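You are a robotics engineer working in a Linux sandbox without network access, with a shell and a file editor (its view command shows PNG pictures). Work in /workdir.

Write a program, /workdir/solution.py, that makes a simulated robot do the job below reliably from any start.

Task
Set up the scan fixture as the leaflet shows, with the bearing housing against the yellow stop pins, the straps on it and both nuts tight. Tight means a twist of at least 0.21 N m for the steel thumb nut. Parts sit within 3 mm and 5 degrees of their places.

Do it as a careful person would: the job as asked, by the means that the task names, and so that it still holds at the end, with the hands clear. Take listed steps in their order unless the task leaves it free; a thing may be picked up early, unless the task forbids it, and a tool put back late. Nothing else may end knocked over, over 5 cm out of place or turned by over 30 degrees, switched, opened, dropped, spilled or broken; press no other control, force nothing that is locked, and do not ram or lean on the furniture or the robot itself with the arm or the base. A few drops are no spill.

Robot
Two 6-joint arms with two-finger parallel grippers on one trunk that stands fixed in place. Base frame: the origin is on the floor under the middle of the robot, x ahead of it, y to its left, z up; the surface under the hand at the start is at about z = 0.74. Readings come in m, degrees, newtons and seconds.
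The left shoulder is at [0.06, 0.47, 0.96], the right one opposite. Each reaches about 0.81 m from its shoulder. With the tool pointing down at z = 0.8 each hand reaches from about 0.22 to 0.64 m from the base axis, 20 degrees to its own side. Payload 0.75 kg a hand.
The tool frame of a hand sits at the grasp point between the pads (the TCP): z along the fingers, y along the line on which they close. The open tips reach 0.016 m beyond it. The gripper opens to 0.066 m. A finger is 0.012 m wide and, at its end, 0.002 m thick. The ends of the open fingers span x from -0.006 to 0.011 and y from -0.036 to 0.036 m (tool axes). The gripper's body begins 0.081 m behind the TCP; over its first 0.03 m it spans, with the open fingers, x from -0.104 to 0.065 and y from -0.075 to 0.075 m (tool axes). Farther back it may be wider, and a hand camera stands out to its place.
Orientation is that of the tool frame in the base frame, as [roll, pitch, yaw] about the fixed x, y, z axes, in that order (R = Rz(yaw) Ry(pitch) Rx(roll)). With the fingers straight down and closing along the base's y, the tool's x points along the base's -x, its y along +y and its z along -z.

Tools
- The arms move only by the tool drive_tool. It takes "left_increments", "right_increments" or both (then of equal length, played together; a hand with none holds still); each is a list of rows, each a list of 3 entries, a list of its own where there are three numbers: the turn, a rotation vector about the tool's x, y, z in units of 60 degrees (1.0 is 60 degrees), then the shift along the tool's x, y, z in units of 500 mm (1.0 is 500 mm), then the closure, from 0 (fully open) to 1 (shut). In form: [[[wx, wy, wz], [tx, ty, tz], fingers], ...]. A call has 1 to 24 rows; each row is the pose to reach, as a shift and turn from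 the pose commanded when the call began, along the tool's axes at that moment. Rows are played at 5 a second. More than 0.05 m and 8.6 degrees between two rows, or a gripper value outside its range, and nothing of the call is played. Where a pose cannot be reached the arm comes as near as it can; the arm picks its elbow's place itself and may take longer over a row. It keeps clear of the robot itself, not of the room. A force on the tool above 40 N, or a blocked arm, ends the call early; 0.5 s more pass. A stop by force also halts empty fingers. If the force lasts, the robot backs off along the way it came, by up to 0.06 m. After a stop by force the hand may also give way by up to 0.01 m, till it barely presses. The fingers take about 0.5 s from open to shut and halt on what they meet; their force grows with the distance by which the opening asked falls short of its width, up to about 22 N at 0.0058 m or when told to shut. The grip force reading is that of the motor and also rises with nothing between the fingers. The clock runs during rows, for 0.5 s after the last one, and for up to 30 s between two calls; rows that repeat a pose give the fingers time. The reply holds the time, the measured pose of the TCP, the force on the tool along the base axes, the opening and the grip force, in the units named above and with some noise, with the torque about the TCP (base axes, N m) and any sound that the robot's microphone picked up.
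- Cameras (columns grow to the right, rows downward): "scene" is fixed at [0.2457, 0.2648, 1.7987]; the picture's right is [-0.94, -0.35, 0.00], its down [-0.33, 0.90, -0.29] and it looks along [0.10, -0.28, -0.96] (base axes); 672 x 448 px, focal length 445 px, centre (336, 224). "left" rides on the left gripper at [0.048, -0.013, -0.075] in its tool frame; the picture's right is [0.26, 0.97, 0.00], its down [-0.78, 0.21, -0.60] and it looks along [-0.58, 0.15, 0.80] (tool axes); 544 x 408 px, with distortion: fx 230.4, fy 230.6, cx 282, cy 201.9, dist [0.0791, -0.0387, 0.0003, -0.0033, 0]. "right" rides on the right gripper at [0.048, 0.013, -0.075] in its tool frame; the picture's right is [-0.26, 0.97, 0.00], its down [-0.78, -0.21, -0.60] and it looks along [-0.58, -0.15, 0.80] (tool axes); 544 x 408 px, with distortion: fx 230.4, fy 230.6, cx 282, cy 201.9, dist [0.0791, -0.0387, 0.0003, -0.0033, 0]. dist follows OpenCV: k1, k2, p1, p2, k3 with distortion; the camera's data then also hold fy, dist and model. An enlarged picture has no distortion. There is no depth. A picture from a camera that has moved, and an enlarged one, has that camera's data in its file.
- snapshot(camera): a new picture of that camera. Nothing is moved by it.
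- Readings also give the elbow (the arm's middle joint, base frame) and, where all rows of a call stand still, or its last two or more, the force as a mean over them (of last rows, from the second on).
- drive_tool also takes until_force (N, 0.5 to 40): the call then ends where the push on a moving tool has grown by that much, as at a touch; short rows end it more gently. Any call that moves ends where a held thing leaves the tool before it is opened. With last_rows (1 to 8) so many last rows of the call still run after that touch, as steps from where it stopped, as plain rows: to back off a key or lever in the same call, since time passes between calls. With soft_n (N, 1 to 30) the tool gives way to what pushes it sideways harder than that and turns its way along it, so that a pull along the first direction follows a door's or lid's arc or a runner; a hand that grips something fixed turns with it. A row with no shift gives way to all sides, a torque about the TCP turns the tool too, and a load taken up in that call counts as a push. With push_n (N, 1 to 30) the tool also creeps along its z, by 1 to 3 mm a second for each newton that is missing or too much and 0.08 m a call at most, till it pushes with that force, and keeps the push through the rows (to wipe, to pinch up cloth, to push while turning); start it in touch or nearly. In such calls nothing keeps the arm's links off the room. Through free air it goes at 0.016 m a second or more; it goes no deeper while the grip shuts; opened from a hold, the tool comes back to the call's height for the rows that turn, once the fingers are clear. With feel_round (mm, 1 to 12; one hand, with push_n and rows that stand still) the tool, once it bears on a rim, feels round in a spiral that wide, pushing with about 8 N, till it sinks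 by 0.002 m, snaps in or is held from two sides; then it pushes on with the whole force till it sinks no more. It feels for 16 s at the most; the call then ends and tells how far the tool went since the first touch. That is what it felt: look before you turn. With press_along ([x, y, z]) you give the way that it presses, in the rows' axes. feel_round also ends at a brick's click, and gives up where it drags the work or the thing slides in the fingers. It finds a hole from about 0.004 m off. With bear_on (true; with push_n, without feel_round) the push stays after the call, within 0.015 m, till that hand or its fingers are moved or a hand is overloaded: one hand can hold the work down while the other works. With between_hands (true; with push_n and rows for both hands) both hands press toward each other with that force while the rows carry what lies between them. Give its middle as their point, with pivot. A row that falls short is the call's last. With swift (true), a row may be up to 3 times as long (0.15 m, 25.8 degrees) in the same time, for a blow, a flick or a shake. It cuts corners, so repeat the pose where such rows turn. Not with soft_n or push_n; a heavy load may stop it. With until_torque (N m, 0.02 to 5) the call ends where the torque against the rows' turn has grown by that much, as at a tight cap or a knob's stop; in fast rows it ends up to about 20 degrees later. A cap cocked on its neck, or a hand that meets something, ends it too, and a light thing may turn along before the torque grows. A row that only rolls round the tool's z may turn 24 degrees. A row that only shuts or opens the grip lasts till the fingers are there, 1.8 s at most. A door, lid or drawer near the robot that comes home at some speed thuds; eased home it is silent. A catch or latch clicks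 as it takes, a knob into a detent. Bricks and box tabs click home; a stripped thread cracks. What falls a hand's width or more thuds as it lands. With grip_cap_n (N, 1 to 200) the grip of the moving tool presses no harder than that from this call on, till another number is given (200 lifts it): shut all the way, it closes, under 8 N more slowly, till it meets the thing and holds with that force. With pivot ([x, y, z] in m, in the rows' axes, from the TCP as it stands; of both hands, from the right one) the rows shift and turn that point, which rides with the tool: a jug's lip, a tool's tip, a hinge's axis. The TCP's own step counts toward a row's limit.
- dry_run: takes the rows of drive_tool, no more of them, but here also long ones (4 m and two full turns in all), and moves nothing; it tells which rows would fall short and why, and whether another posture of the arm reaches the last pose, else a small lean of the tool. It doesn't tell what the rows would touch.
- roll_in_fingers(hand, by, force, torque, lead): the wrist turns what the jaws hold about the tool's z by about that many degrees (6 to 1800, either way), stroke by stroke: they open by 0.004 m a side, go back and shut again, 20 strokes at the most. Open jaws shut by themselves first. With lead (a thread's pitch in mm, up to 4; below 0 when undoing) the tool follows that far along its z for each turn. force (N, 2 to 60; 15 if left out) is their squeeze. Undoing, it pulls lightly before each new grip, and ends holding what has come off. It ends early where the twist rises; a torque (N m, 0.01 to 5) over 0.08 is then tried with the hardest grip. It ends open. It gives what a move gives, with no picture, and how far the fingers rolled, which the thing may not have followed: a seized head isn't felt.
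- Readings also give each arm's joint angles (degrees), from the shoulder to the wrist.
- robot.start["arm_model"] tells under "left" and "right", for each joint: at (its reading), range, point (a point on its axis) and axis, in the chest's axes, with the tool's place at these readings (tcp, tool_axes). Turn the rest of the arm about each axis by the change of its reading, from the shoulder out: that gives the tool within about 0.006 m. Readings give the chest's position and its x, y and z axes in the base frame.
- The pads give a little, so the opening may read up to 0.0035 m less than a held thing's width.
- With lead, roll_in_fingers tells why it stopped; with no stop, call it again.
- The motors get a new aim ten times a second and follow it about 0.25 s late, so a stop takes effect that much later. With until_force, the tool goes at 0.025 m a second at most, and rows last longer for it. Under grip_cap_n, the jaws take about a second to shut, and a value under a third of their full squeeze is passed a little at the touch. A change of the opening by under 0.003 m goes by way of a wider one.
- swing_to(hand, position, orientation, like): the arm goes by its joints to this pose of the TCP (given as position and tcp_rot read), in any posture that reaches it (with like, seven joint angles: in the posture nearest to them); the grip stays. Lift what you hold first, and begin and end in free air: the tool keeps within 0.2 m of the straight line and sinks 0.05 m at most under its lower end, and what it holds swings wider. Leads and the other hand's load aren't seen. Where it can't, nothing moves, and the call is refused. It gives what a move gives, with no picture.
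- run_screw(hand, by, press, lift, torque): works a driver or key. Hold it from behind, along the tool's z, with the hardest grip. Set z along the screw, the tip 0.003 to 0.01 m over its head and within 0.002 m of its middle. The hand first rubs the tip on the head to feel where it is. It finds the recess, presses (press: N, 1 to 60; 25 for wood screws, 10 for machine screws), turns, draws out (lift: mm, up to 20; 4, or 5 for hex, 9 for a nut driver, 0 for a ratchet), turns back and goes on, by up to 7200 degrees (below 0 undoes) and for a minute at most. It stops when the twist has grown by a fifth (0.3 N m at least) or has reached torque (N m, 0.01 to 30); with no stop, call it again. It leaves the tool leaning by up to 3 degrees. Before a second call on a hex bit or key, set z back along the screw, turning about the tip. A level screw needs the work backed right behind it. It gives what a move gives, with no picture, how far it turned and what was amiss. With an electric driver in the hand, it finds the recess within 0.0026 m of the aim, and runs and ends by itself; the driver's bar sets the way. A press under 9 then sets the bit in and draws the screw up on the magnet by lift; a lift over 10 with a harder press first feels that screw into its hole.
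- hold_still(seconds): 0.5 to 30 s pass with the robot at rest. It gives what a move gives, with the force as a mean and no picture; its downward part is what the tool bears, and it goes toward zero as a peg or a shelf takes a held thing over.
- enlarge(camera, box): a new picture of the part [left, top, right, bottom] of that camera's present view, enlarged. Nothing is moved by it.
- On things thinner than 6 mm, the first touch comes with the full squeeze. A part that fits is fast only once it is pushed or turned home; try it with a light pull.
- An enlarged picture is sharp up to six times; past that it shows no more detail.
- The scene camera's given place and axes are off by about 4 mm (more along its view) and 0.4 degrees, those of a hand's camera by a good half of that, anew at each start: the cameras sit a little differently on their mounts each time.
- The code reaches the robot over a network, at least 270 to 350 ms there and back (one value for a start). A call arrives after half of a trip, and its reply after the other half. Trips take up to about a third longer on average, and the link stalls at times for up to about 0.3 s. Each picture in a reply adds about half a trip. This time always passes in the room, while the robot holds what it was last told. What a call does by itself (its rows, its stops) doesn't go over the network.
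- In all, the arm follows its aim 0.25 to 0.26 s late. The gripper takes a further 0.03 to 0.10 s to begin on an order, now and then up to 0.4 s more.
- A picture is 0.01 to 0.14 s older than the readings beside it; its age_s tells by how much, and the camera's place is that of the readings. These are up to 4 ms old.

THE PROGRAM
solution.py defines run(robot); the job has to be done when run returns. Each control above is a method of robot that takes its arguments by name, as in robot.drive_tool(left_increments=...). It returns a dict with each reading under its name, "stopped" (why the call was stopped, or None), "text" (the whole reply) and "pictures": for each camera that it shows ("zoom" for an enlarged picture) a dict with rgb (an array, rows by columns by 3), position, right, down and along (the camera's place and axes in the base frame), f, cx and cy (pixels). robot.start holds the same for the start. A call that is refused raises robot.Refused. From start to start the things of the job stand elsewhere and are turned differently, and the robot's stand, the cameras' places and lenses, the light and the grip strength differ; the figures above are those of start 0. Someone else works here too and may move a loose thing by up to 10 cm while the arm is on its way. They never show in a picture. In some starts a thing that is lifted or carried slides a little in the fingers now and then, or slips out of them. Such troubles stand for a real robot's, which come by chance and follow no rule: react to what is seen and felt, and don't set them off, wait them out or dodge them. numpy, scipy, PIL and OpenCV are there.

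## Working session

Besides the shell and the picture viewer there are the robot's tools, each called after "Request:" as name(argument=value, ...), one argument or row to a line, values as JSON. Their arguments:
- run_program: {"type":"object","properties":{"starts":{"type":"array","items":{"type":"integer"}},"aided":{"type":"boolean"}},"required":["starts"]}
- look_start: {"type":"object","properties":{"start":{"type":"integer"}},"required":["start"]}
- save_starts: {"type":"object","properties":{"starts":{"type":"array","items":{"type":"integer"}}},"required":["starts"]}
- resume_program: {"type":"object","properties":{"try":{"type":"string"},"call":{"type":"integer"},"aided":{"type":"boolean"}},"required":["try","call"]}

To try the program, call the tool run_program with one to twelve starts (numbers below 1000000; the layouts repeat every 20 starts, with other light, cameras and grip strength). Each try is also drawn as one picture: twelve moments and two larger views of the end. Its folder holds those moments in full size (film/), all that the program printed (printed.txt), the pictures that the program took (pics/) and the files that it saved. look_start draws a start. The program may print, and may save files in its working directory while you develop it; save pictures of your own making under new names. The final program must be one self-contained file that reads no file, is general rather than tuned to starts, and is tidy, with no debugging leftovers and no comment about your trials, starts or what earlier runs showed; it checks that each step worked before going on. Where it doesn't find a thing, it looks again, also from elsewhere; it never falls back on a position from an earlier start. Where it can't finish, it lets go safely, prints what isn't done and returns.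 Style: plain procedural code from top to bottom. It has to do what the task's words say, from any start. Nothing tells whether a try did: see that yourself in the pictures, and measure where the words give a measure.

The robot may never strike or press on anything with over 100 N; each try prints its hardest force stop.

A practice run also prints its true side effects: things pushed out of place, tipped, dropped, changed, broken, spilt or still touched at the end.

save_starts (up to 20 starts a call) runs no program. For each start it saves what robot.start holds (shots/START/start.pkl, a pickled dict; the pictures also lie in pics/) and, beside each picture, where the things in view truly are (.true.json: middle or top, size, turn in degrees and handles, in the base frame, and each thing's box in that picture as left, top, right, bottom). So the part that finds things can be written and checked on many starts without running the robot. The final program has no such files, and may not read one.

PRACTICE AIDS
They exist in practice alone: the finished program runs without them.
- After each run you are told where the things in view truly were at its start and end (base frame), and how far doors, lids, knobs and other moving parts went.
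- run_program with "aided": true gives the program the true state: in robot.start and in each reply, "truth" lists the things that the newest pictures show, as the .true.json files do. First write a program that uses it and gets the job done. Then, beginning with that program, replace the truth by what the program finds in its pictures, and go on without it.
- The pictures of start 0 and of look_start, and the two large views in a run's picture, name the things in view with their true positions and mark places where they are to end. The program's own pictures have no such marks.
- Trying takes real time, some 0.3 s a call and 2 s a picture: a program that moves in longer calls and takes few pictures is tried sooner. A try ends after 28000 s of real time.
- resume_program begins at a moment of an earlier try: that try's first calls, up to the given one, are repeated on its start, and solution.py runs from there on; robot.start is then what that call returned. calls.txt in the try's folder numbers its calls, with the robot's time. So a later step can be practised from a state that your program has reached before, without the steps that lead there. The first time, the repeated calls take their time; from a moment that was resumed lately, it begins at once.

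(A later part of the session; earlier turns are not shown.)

View /tmp/a.png

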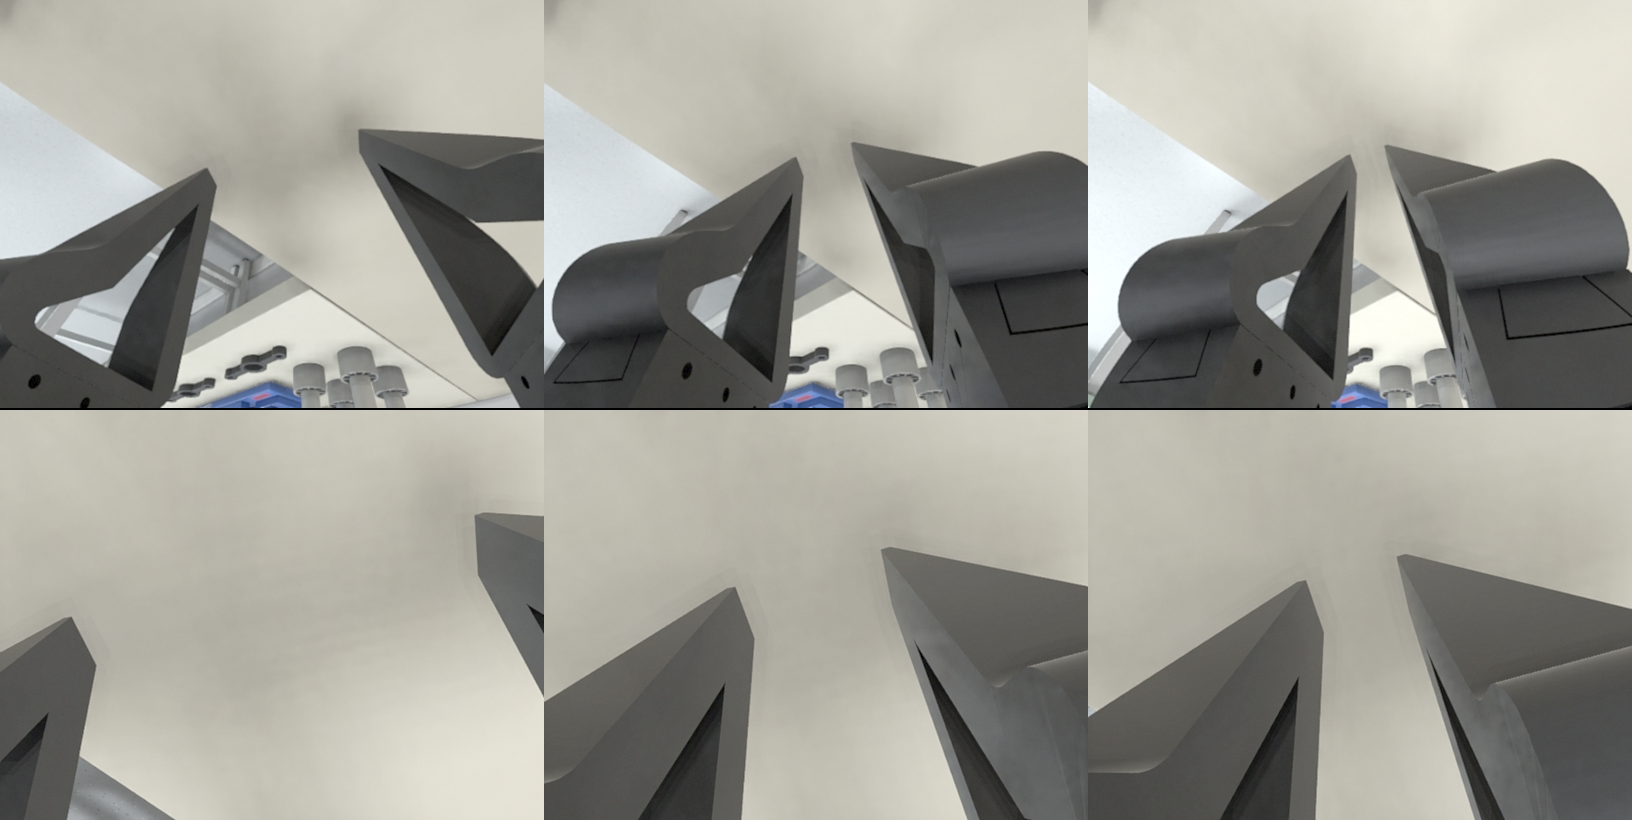

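View /tmp/b.png

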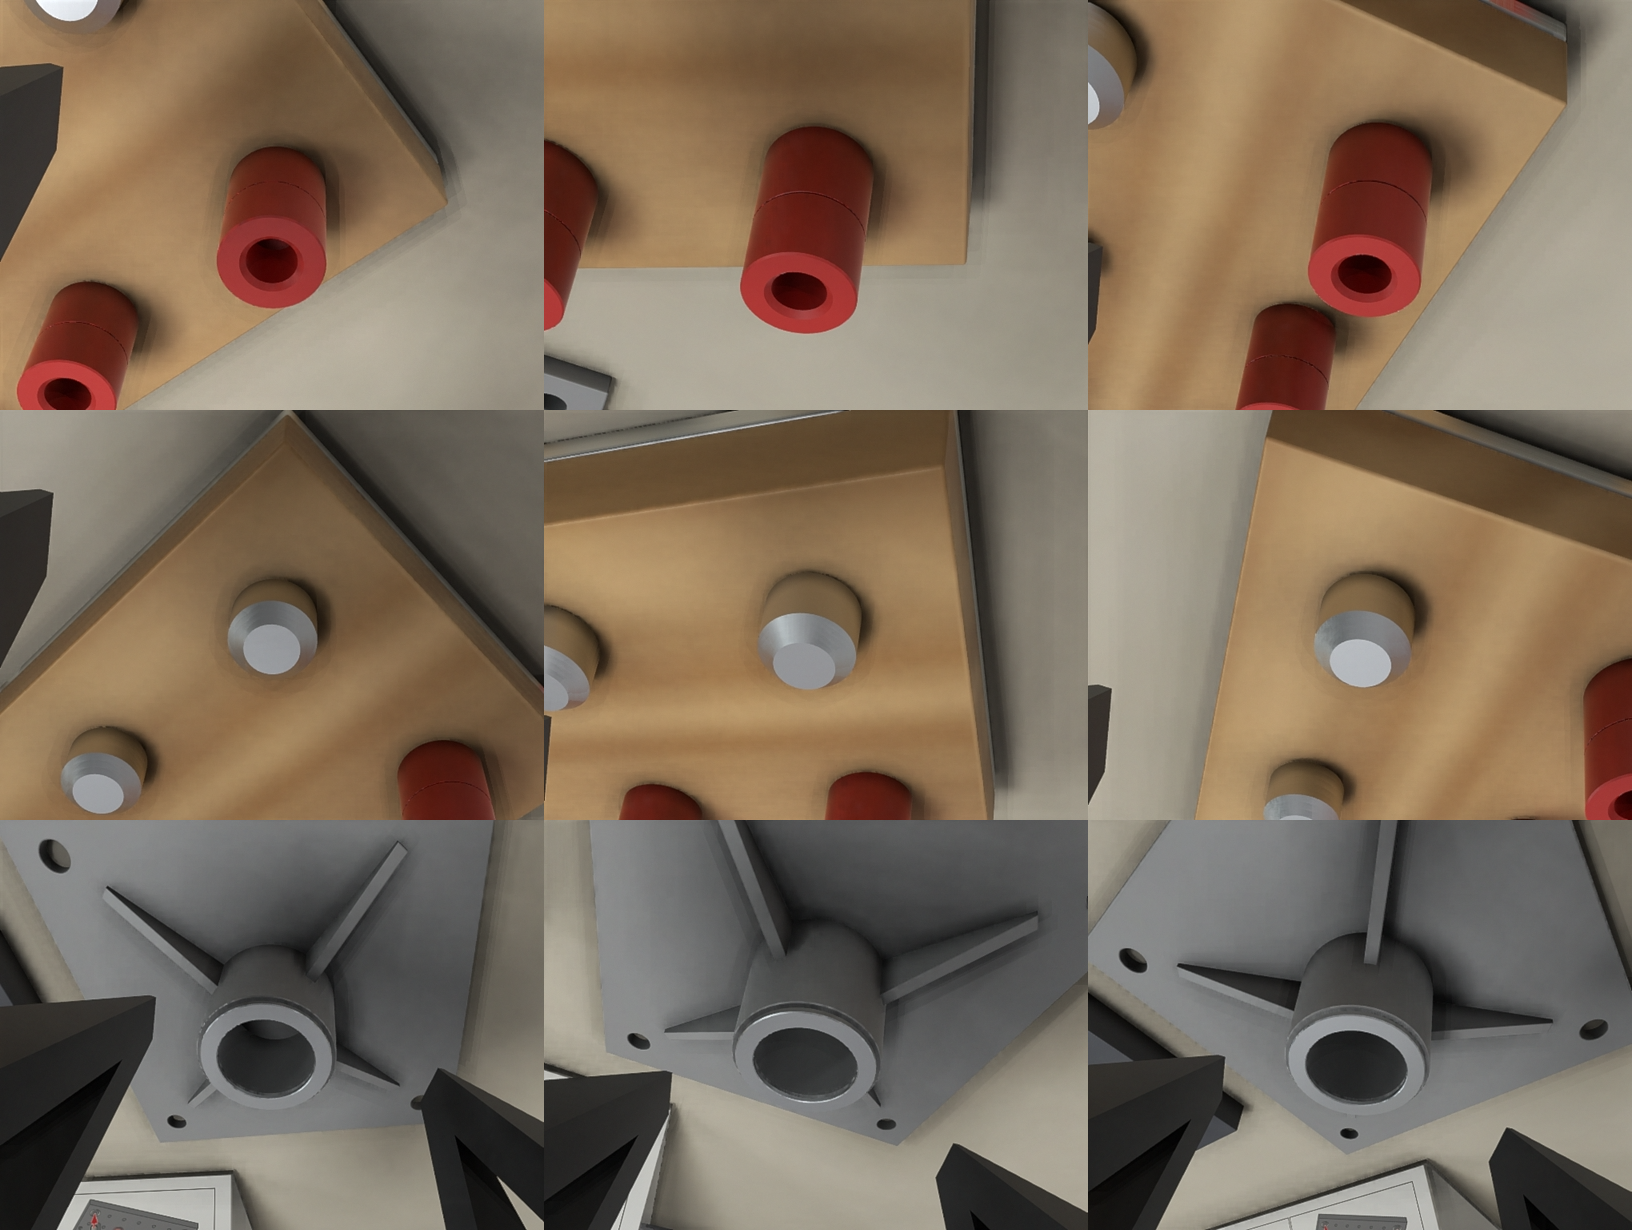

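View /tmp/c.png

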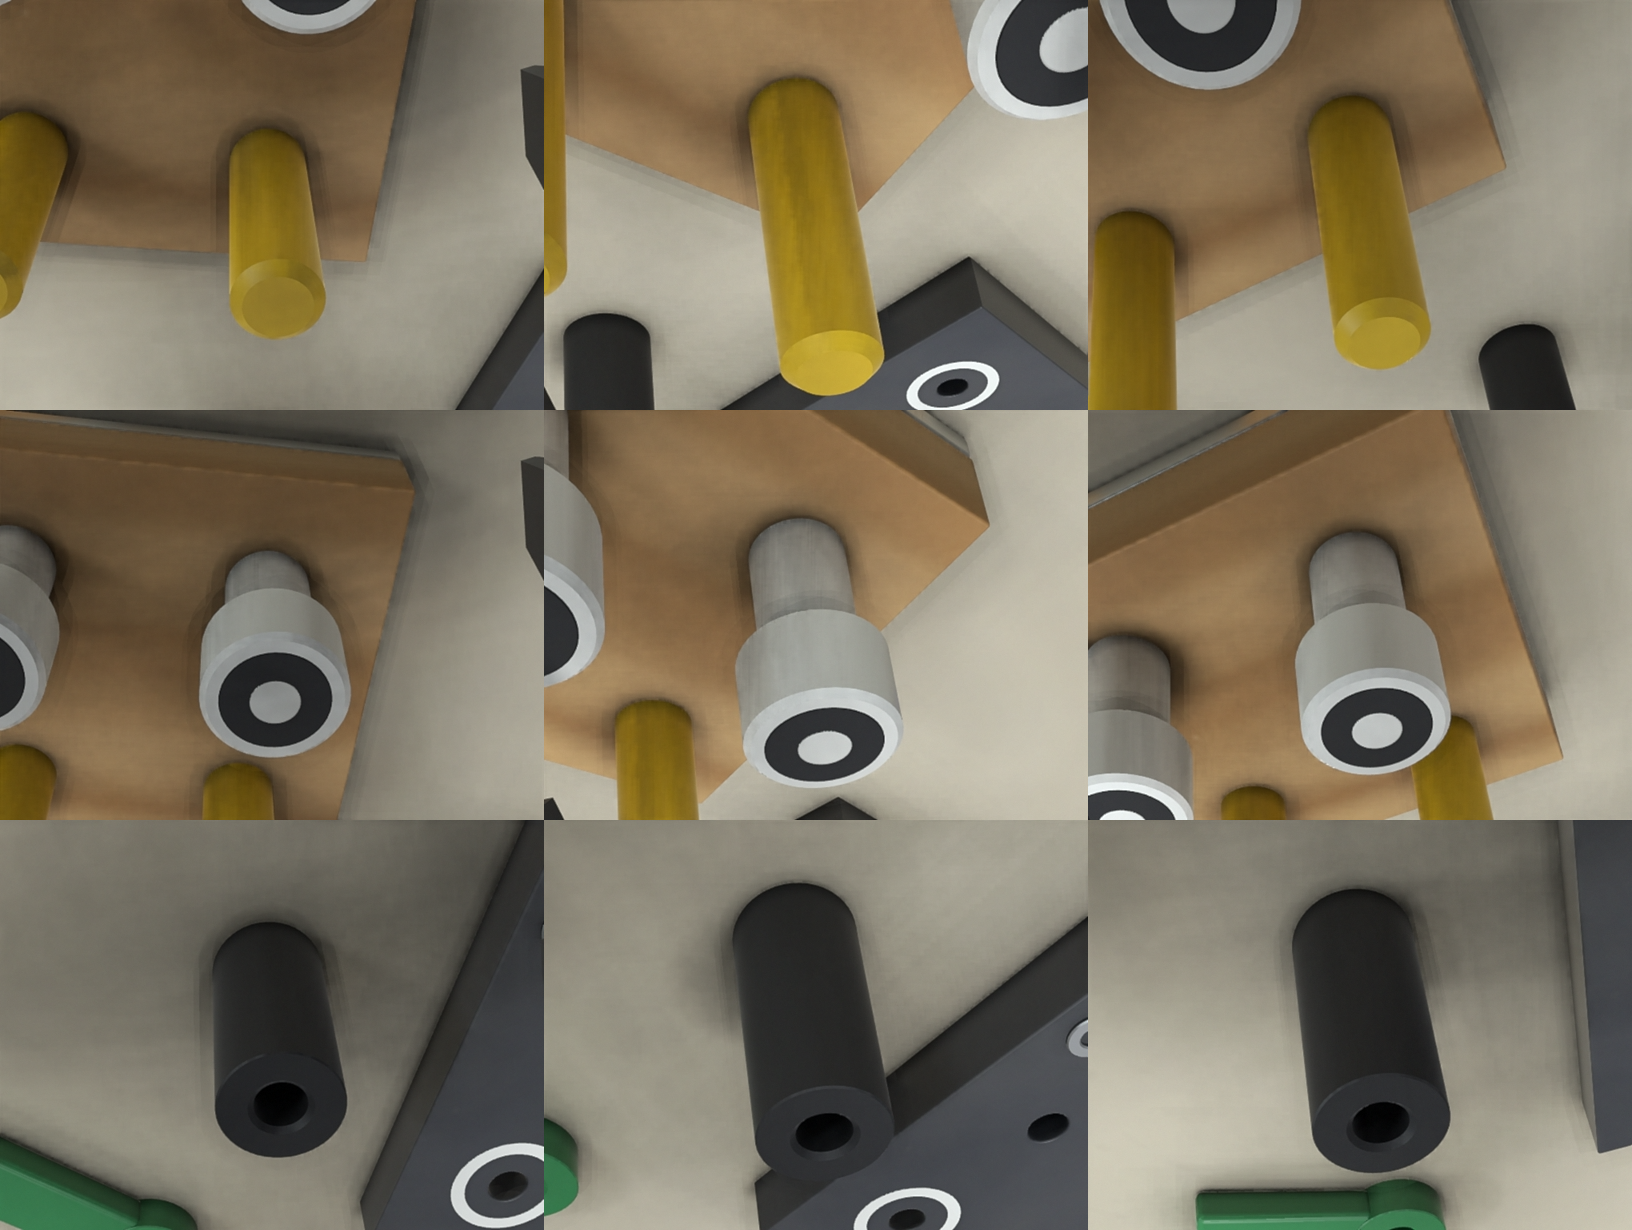

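View /tmp/d.png

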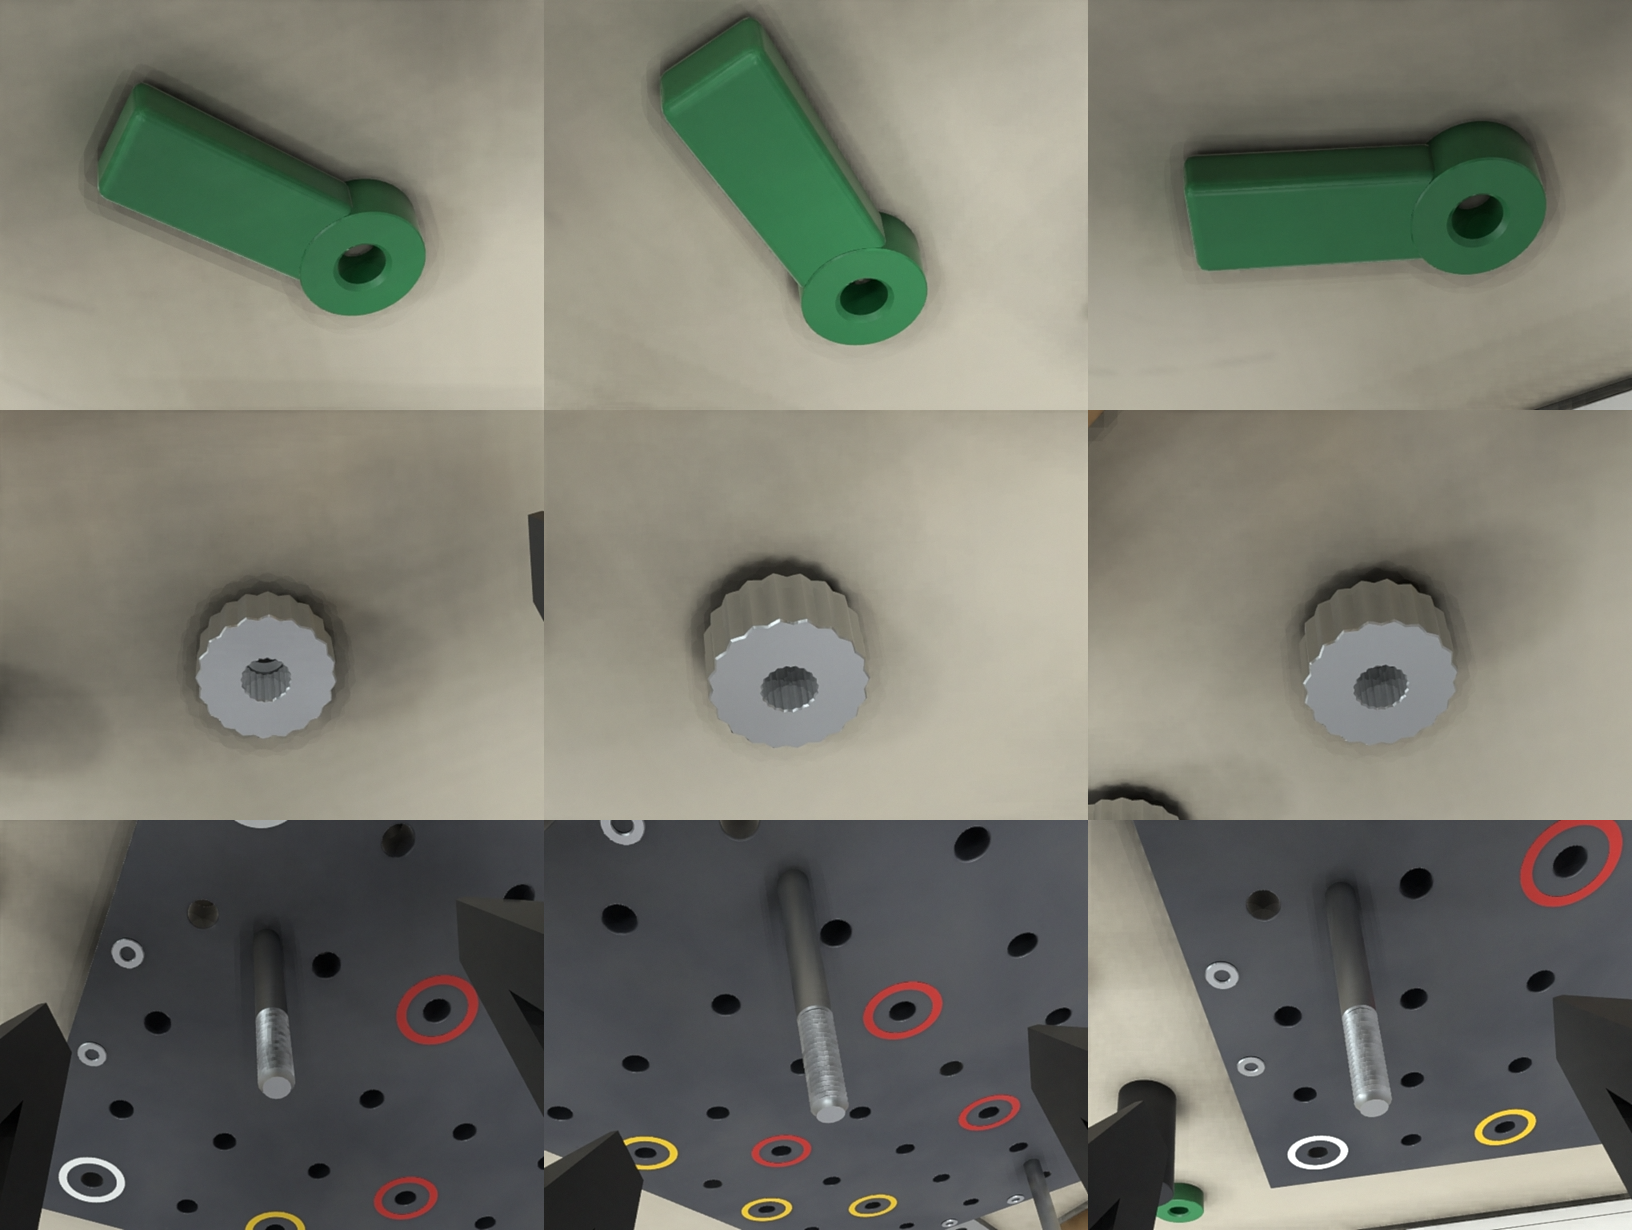

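```bash
cd /workdir && ls dev runs && cat dev/core.py
```

```text
dev:
an.py
core.py
e1.py
e2.py
e3.py
kin.py
plate.py
plate0.py
trace.py
vis0.py

runs:
002_start0
003_start3
004_start0
005_start12
005_start6
005_start8
006_start17
006_start6
007_start17
007_start6
008_start6
"""Sets up scan fixture 4 (bearing housing) as its leaflet shows.

All places are in the world frame: the base frame, shifted so that the middle of the hole plate lies at PLATE.
Each hand camera is calibrated against the plate, which gives the true pose of the hand from the joint readings.
"""
import cv2
import numpy as np
from scipy.optimize import least_squares
from scipy.spatial.transform import Rotation

# ---------------------------------------------------------------- the robot

SIDE = {'left': 1.0, 'right': -1.0}
OTHER = {'left': 'right', 'right': 'left'}
UPPER_ARM = np.array([0.05955, 0.0, 0.3])
FOREARM = 0.3
HAND = 0.1997
STRETCH = 0.601
FULL_OPENING = 0.066
UP = np.array([0.0, 0.0, 1.0])

# Arm errors: joint zeros, base shift, base tilt, camera shift, camera turn, link lengths, give under gravity.
ERROR_PRIOR = np.r_[np.radians([1, 1, 1, 3, 3, 4]), [0.01] * 3, [0.002] * 2, [0.004] * 3, [0.004] * 3,
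                    [0.002] * 2, np.radians([0.03, 0.1, 0.3, 0.3])]

S = {}


class Trouble(Exception):
    """A step did not work."""


def rot(vector):
    return cv2.Rodrigues(np.asarray(vector, float))[0]


def rotvec(matrix):
    return Rotation.from_matrix(matrix).as_rotvec()


def about_y(angle):
    c, s = np.cos(angle), np.sin(angle)
    return np.array([[c, 0, s], [0, 1, 0], [-s, 0, c]])


def about_z(angle):
    c, s = np.cos(angle), np.sin(angle)
    return np.array([[c, -s, 0], [s, c, 0], [0, 0, 1]])


def unit(vector):
    return vector / (np.linalg.norm(vector, axis=-1, keepdims=True) + 1e-12)


def wrap(angle, period=2 * np.pi):
    return (angle + period / 2) % period - period / 2


def shoulder(hand):
    return np.array([0.06, 0.47 * SIDE[hand], 0.96])


def bearing(hand, point):
    return np.arctan2(point[1] - shoulder(hand)[1], point[0] - shoulder(hand)[0])


def tool_axes(heading, lean):
    """Fingers down, then leaning towards the heading; the jaws close level and across it."""
    return about_z(heading) @ about_y(np.pi - lean)


def chain(hand, q, longer=(0.0, 0.0)):
    """Tool place, tool axes, and a point on and the direction of each joint axis."""
    m = -SIDE[hand]
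    r1 = about_z(m * q[0])
    r2 = r1 @ about_y(q[1])
    r3 = r2 @ about_y(q[2])
    r5 = r3 @ about_z(m * q[3]) @ about_y(q[4])
    r6 = r5 @ about_z(m * q[5])
    top = shoulder(hand)
    elbow = top + r2 @ UPPER_ARM + r2[:, 2] * longer[0]
    wrist = elbow + r3[:, 2] * (FOREARM + longer[1])
    points = np.array([top, top, elbow, wrist, wrist, wrist])
    axes = np.array([m * UP, r2[:, 1], r3[:, 1], m * r3[:, 2], r5[:, 1], m * r6[:, 2]])
    return wrist + r6[:, 2] * HAND, r6, points, axes


def nominal_joints(hand, place, axes):
    m = -SIDE[hand]
    w = place - axes[:, 2] * HAND - shoulder(hand)
    heading = np.arctan2(w[1], w[0])
    upper = np.linalg.norm(UPPER_ARM)
    crank = np.arctan2(UPPER_ARM[0], UPPER_ARM[2])
    bend = np.arccos(np.clip((w @ w - upper ** 2 - FOREARM ** 2) / (2 * upper * FOREARM), -1, 0.995))
    lift = np.arctan2(np.hypot(w[0], w[1]), w[2]) - np.arctan2(FOREARM * np.sin(bend), upper + FOREARM * np.cos(bend))
    wrist = (about_z(heading) @ about_y(lift + bend)).T @ axes
    return np.array([m * heading, lift - crank, bend + crank, m * np.arctan2(wrist[1, 2], wrist[0, 2]),
                     np.arccos(np.clip(wrist[2, 2], -1, 1)), m * np.arctan2(wrist[2, 1], -wrist[2, 0])])


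def gravity_torques(hand, q):
    place, axes, points, joint_axes = chain(hand, q)
    masses = np.array([0.8, 0.85, 0.85])
    centres = np.array([(points[0] + points[2]) / 2, (points[2] + points[3]) / 2,
                        points[3] + axes @ [-0.015, 0, 0.085]])
    carried = masses * (np.array([1, 2, 5]) >= np.arange(6)[:, None])
    moment = carried @ centres - carried.sum(1)[:, None] * points
    return 9.81 * (moment[:, 0] * joint_axes[:, 1] - moment[:, 1] * joint_axes[:, 0])


def camera_pose(hand, q, errors=None, torques=None):
    """True pose of the hand camera at these joint readings."""
    e = S[hand]['errors'] if errors is None else errors
    torques = gravity_torques(hand, q) if torques is None else torques
    place, axes = chain(hand, q + e[:6] + np.r_[0, e[19:23], 0] * torques, e[17:19])[:2]
    tilt = rot([e[9], e[10], 0])
    mount = S[hand]['mount']
    place = place + axes @ (mount[0] + e[11:14]) - shoulder(hand)
    return shoulder(hand) + e[6:9] + tilt @ place, tilt @ axes @ rot(e[14:17]) @ mount[1]


def tool_pose(hand, q=None):
    """True pose of the tool at these joint readings, or as it stands."""
    place, axes = camera_pose(hand, S[hand]['q'] if q is None else q)
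    seen = S[hand]['seen_mount']
    axes = axes @ seen[1].T
    return place - axes @ seen[0], axes


def joints_for(hand, place, axes):
    """The joint readings at which the tool truly has this pose."""
    q = nominal_joints(hand, place, axes)
    for _ in range(4):
        is_place, is_axes = tool_pose(hand, q)
        read_place, read_axes = chain(hand, q)[:2]
        q = nominal_joints(hand, read_place + place - is_place, axes @ is_axes.T @ read_axes)
    return q


def take_readings(reply):
    """Joint angles, sharpened with the finer reading of the tool's pose."""
    S['reply'] = reply
    for hand in SIDE:
        q = np.radians(np.delete(reply[hand + '_joint angles'], 2))
        place, axes, points, joint_axes = chain(hand, q)
        read_axes = Rotation.from_euler('xyz', reply[hand + '_tcp_rot'], degrees=True).as_matrix()
        weight = np.repeat([10.0, 1.0], 3)
        jacobian = np.hstack([np.cross(joint_axes, place - points), joint_axes]).T * weight[:, None]
        miss = np.r_[reply[hand + '_position'] - place, rotvec(read_axes @ axes.T)] * weight
        S[hand]['q'] = q + np.linalg.solve(jacobian.T @ jacobian + np.eye(6), jacobian.T @ miss)
        S[hand]['opening'] = reply[hand + '_opening']


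# ---------------------------------------------------------------- moving

def droop(hand, q):
    """How far each joint hangs from its aim, and how much more it trails because of friction."""
    g = gravity_torques(hand, q)
    hang = np.radians([0, 0.1, -0.09, 0, -0.1, 0] + np.array([0, 0.145, 0.17, 0.5, 0.78, 0]) * g)
    drag = np.radians([0.27, 0, 0, 0.08, 0.02, 0.25] + np.array([0, 0.098, 0.1, 0.3, 0.3, 0]) * np.abs(g))
    return hang + S[hand]['bias'], drag


def send(hand, aims, closure=None, **options):
    """Plays joint aims as rows, in as many calls as they need. Returns why it was stopped, if it was."""
    arm = S[hand]
    if closure is not None:
        arm['closure'] = float(np.clip(closure, 0, 1))
    poses = [chain(hand, arm['aim'])[:2]]
    joints = [arm['aim']]
    for aim in aims:
        last, new = joints[-1], chain(hand, aim)
        parts = int(max(np.linalg.norm(new[0] - poses[-1][0]) / 0.045,
                        np.linalg.norm(rotvec(new[1] @ poses[-1][1].T)) / np.radians(8))) + 1
        joints += [last + (aim - last) * k / parts for k in range(1, parts + 1)]
        poses += [chain(hand, q)[:2] for q in joints[-parts:]]
    for first in range(0, len(poses) - 1, 24):
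        place, axes = poses[first]
        rows = [[(np.degrees(rotvec(axes.T @ r)) / 60).tolist(), (axes.T @ (p - place) / 0.5).tolist(), arm['closure']]
                for p, r in poses[first + 1:first + 25]]
        reply = S['robot'].drive_tool(**{hand + '_increments': rows}, **options)
        take_readings(reply)
        arm['aim'] = joints[first + len(rows)]
        if reply['stopped']:
            trace('stopped', hand, reply['stopped'])
            arm['aim'] = arm['q'] - droop(hand, arm['q'])[0]
            arm['synced'] = False
            return reply['stopped']
    return None


def follow(hand, path, closure=None, rest=1, **options):
    """Leads the joints along a path of readings, aiming past their droop and friction, and ends with friction slack."""
    aims, last, push = [], S[hand]['q'], np.zeros(6)
    for q in path:
        hang, drag = droop(hand, q)
        push = np.clip(push + (q - last) / np.radians(0.12), -1, 1)
        aims.append(q - hang + push * drag)
        last = q
    aims += [aims[-1]] * rest + [q - hang + 0.4 * push * drag]
    return send(hand, aims, closure, **options)


def line(hand, start, end, step=0.03):
    """Joint readings along the straight way between two true poses."""
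    turn = rotvec(start[1].T @ end[1])
    count = int(max(np.linalg.norm(end[0] - start[0]) / step, np.linalg.norm(turn) / np.radians(7))) + 1
    return [joints_for(hand, start[0] + (end[0] - start[0]) * k / count, start[1] @ rot(turn * k / count))
            for k in range(1, count + 1)]


def move(hand, *poses, step=0.03, closure=None, **options):
    path, last = [], tool_pose(hand)
    for pose in poses:
        path += line(hand, last, pose, step)
        last = pose
    return follow(hand, path, closure, **options)


def synchronise(hand):
    """Makes the arm's aim known again; the hand must be in free air."""
    arm = S[hand]
    if arm['synced']:
        return
    aim = arm['q'] - droop(hand, arm['q'])[0]
    place, axes = chain(hand, aim)[:2]
    take_readings(S['robot'].swing_to(hand=hand, position=place.tolist(),
                                      orientation=Rotation.from_matrix(axes).as_euler('xyz', degrees=True).tolist()))
    arm['aim'], arm['synced'] = aim, True


def set_opening(hand, width, **options):
    send(hand, [S[hand]['aim']] * 2, 1 - width / FULL_OPENING, **options)


def begin(robot):
    S.clear()
    S.update(robot=robot)
    for hand in SIDE:
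        S[hand] = dict(errors=np.zeros(len(ERROR_PRIOR)), bias=np.zeros(6), closure=0.0, synced=False, views=[])
    take_readings(robot.start)
    for hand, arm in ((hand, S[hand]) for hand in SIDE):
        place, axes = chain(hand, arm['q'])[:2]
        camera = given_pose(robot.start['pictures'][hand])
        arm['mount'] = arm['seen_mount'] = (axes.T @ (camera[0] - place), axes.T @ camera[1])
        arm['aim'] = arm['q'] - droop(hand, arm['q'])[0]
```

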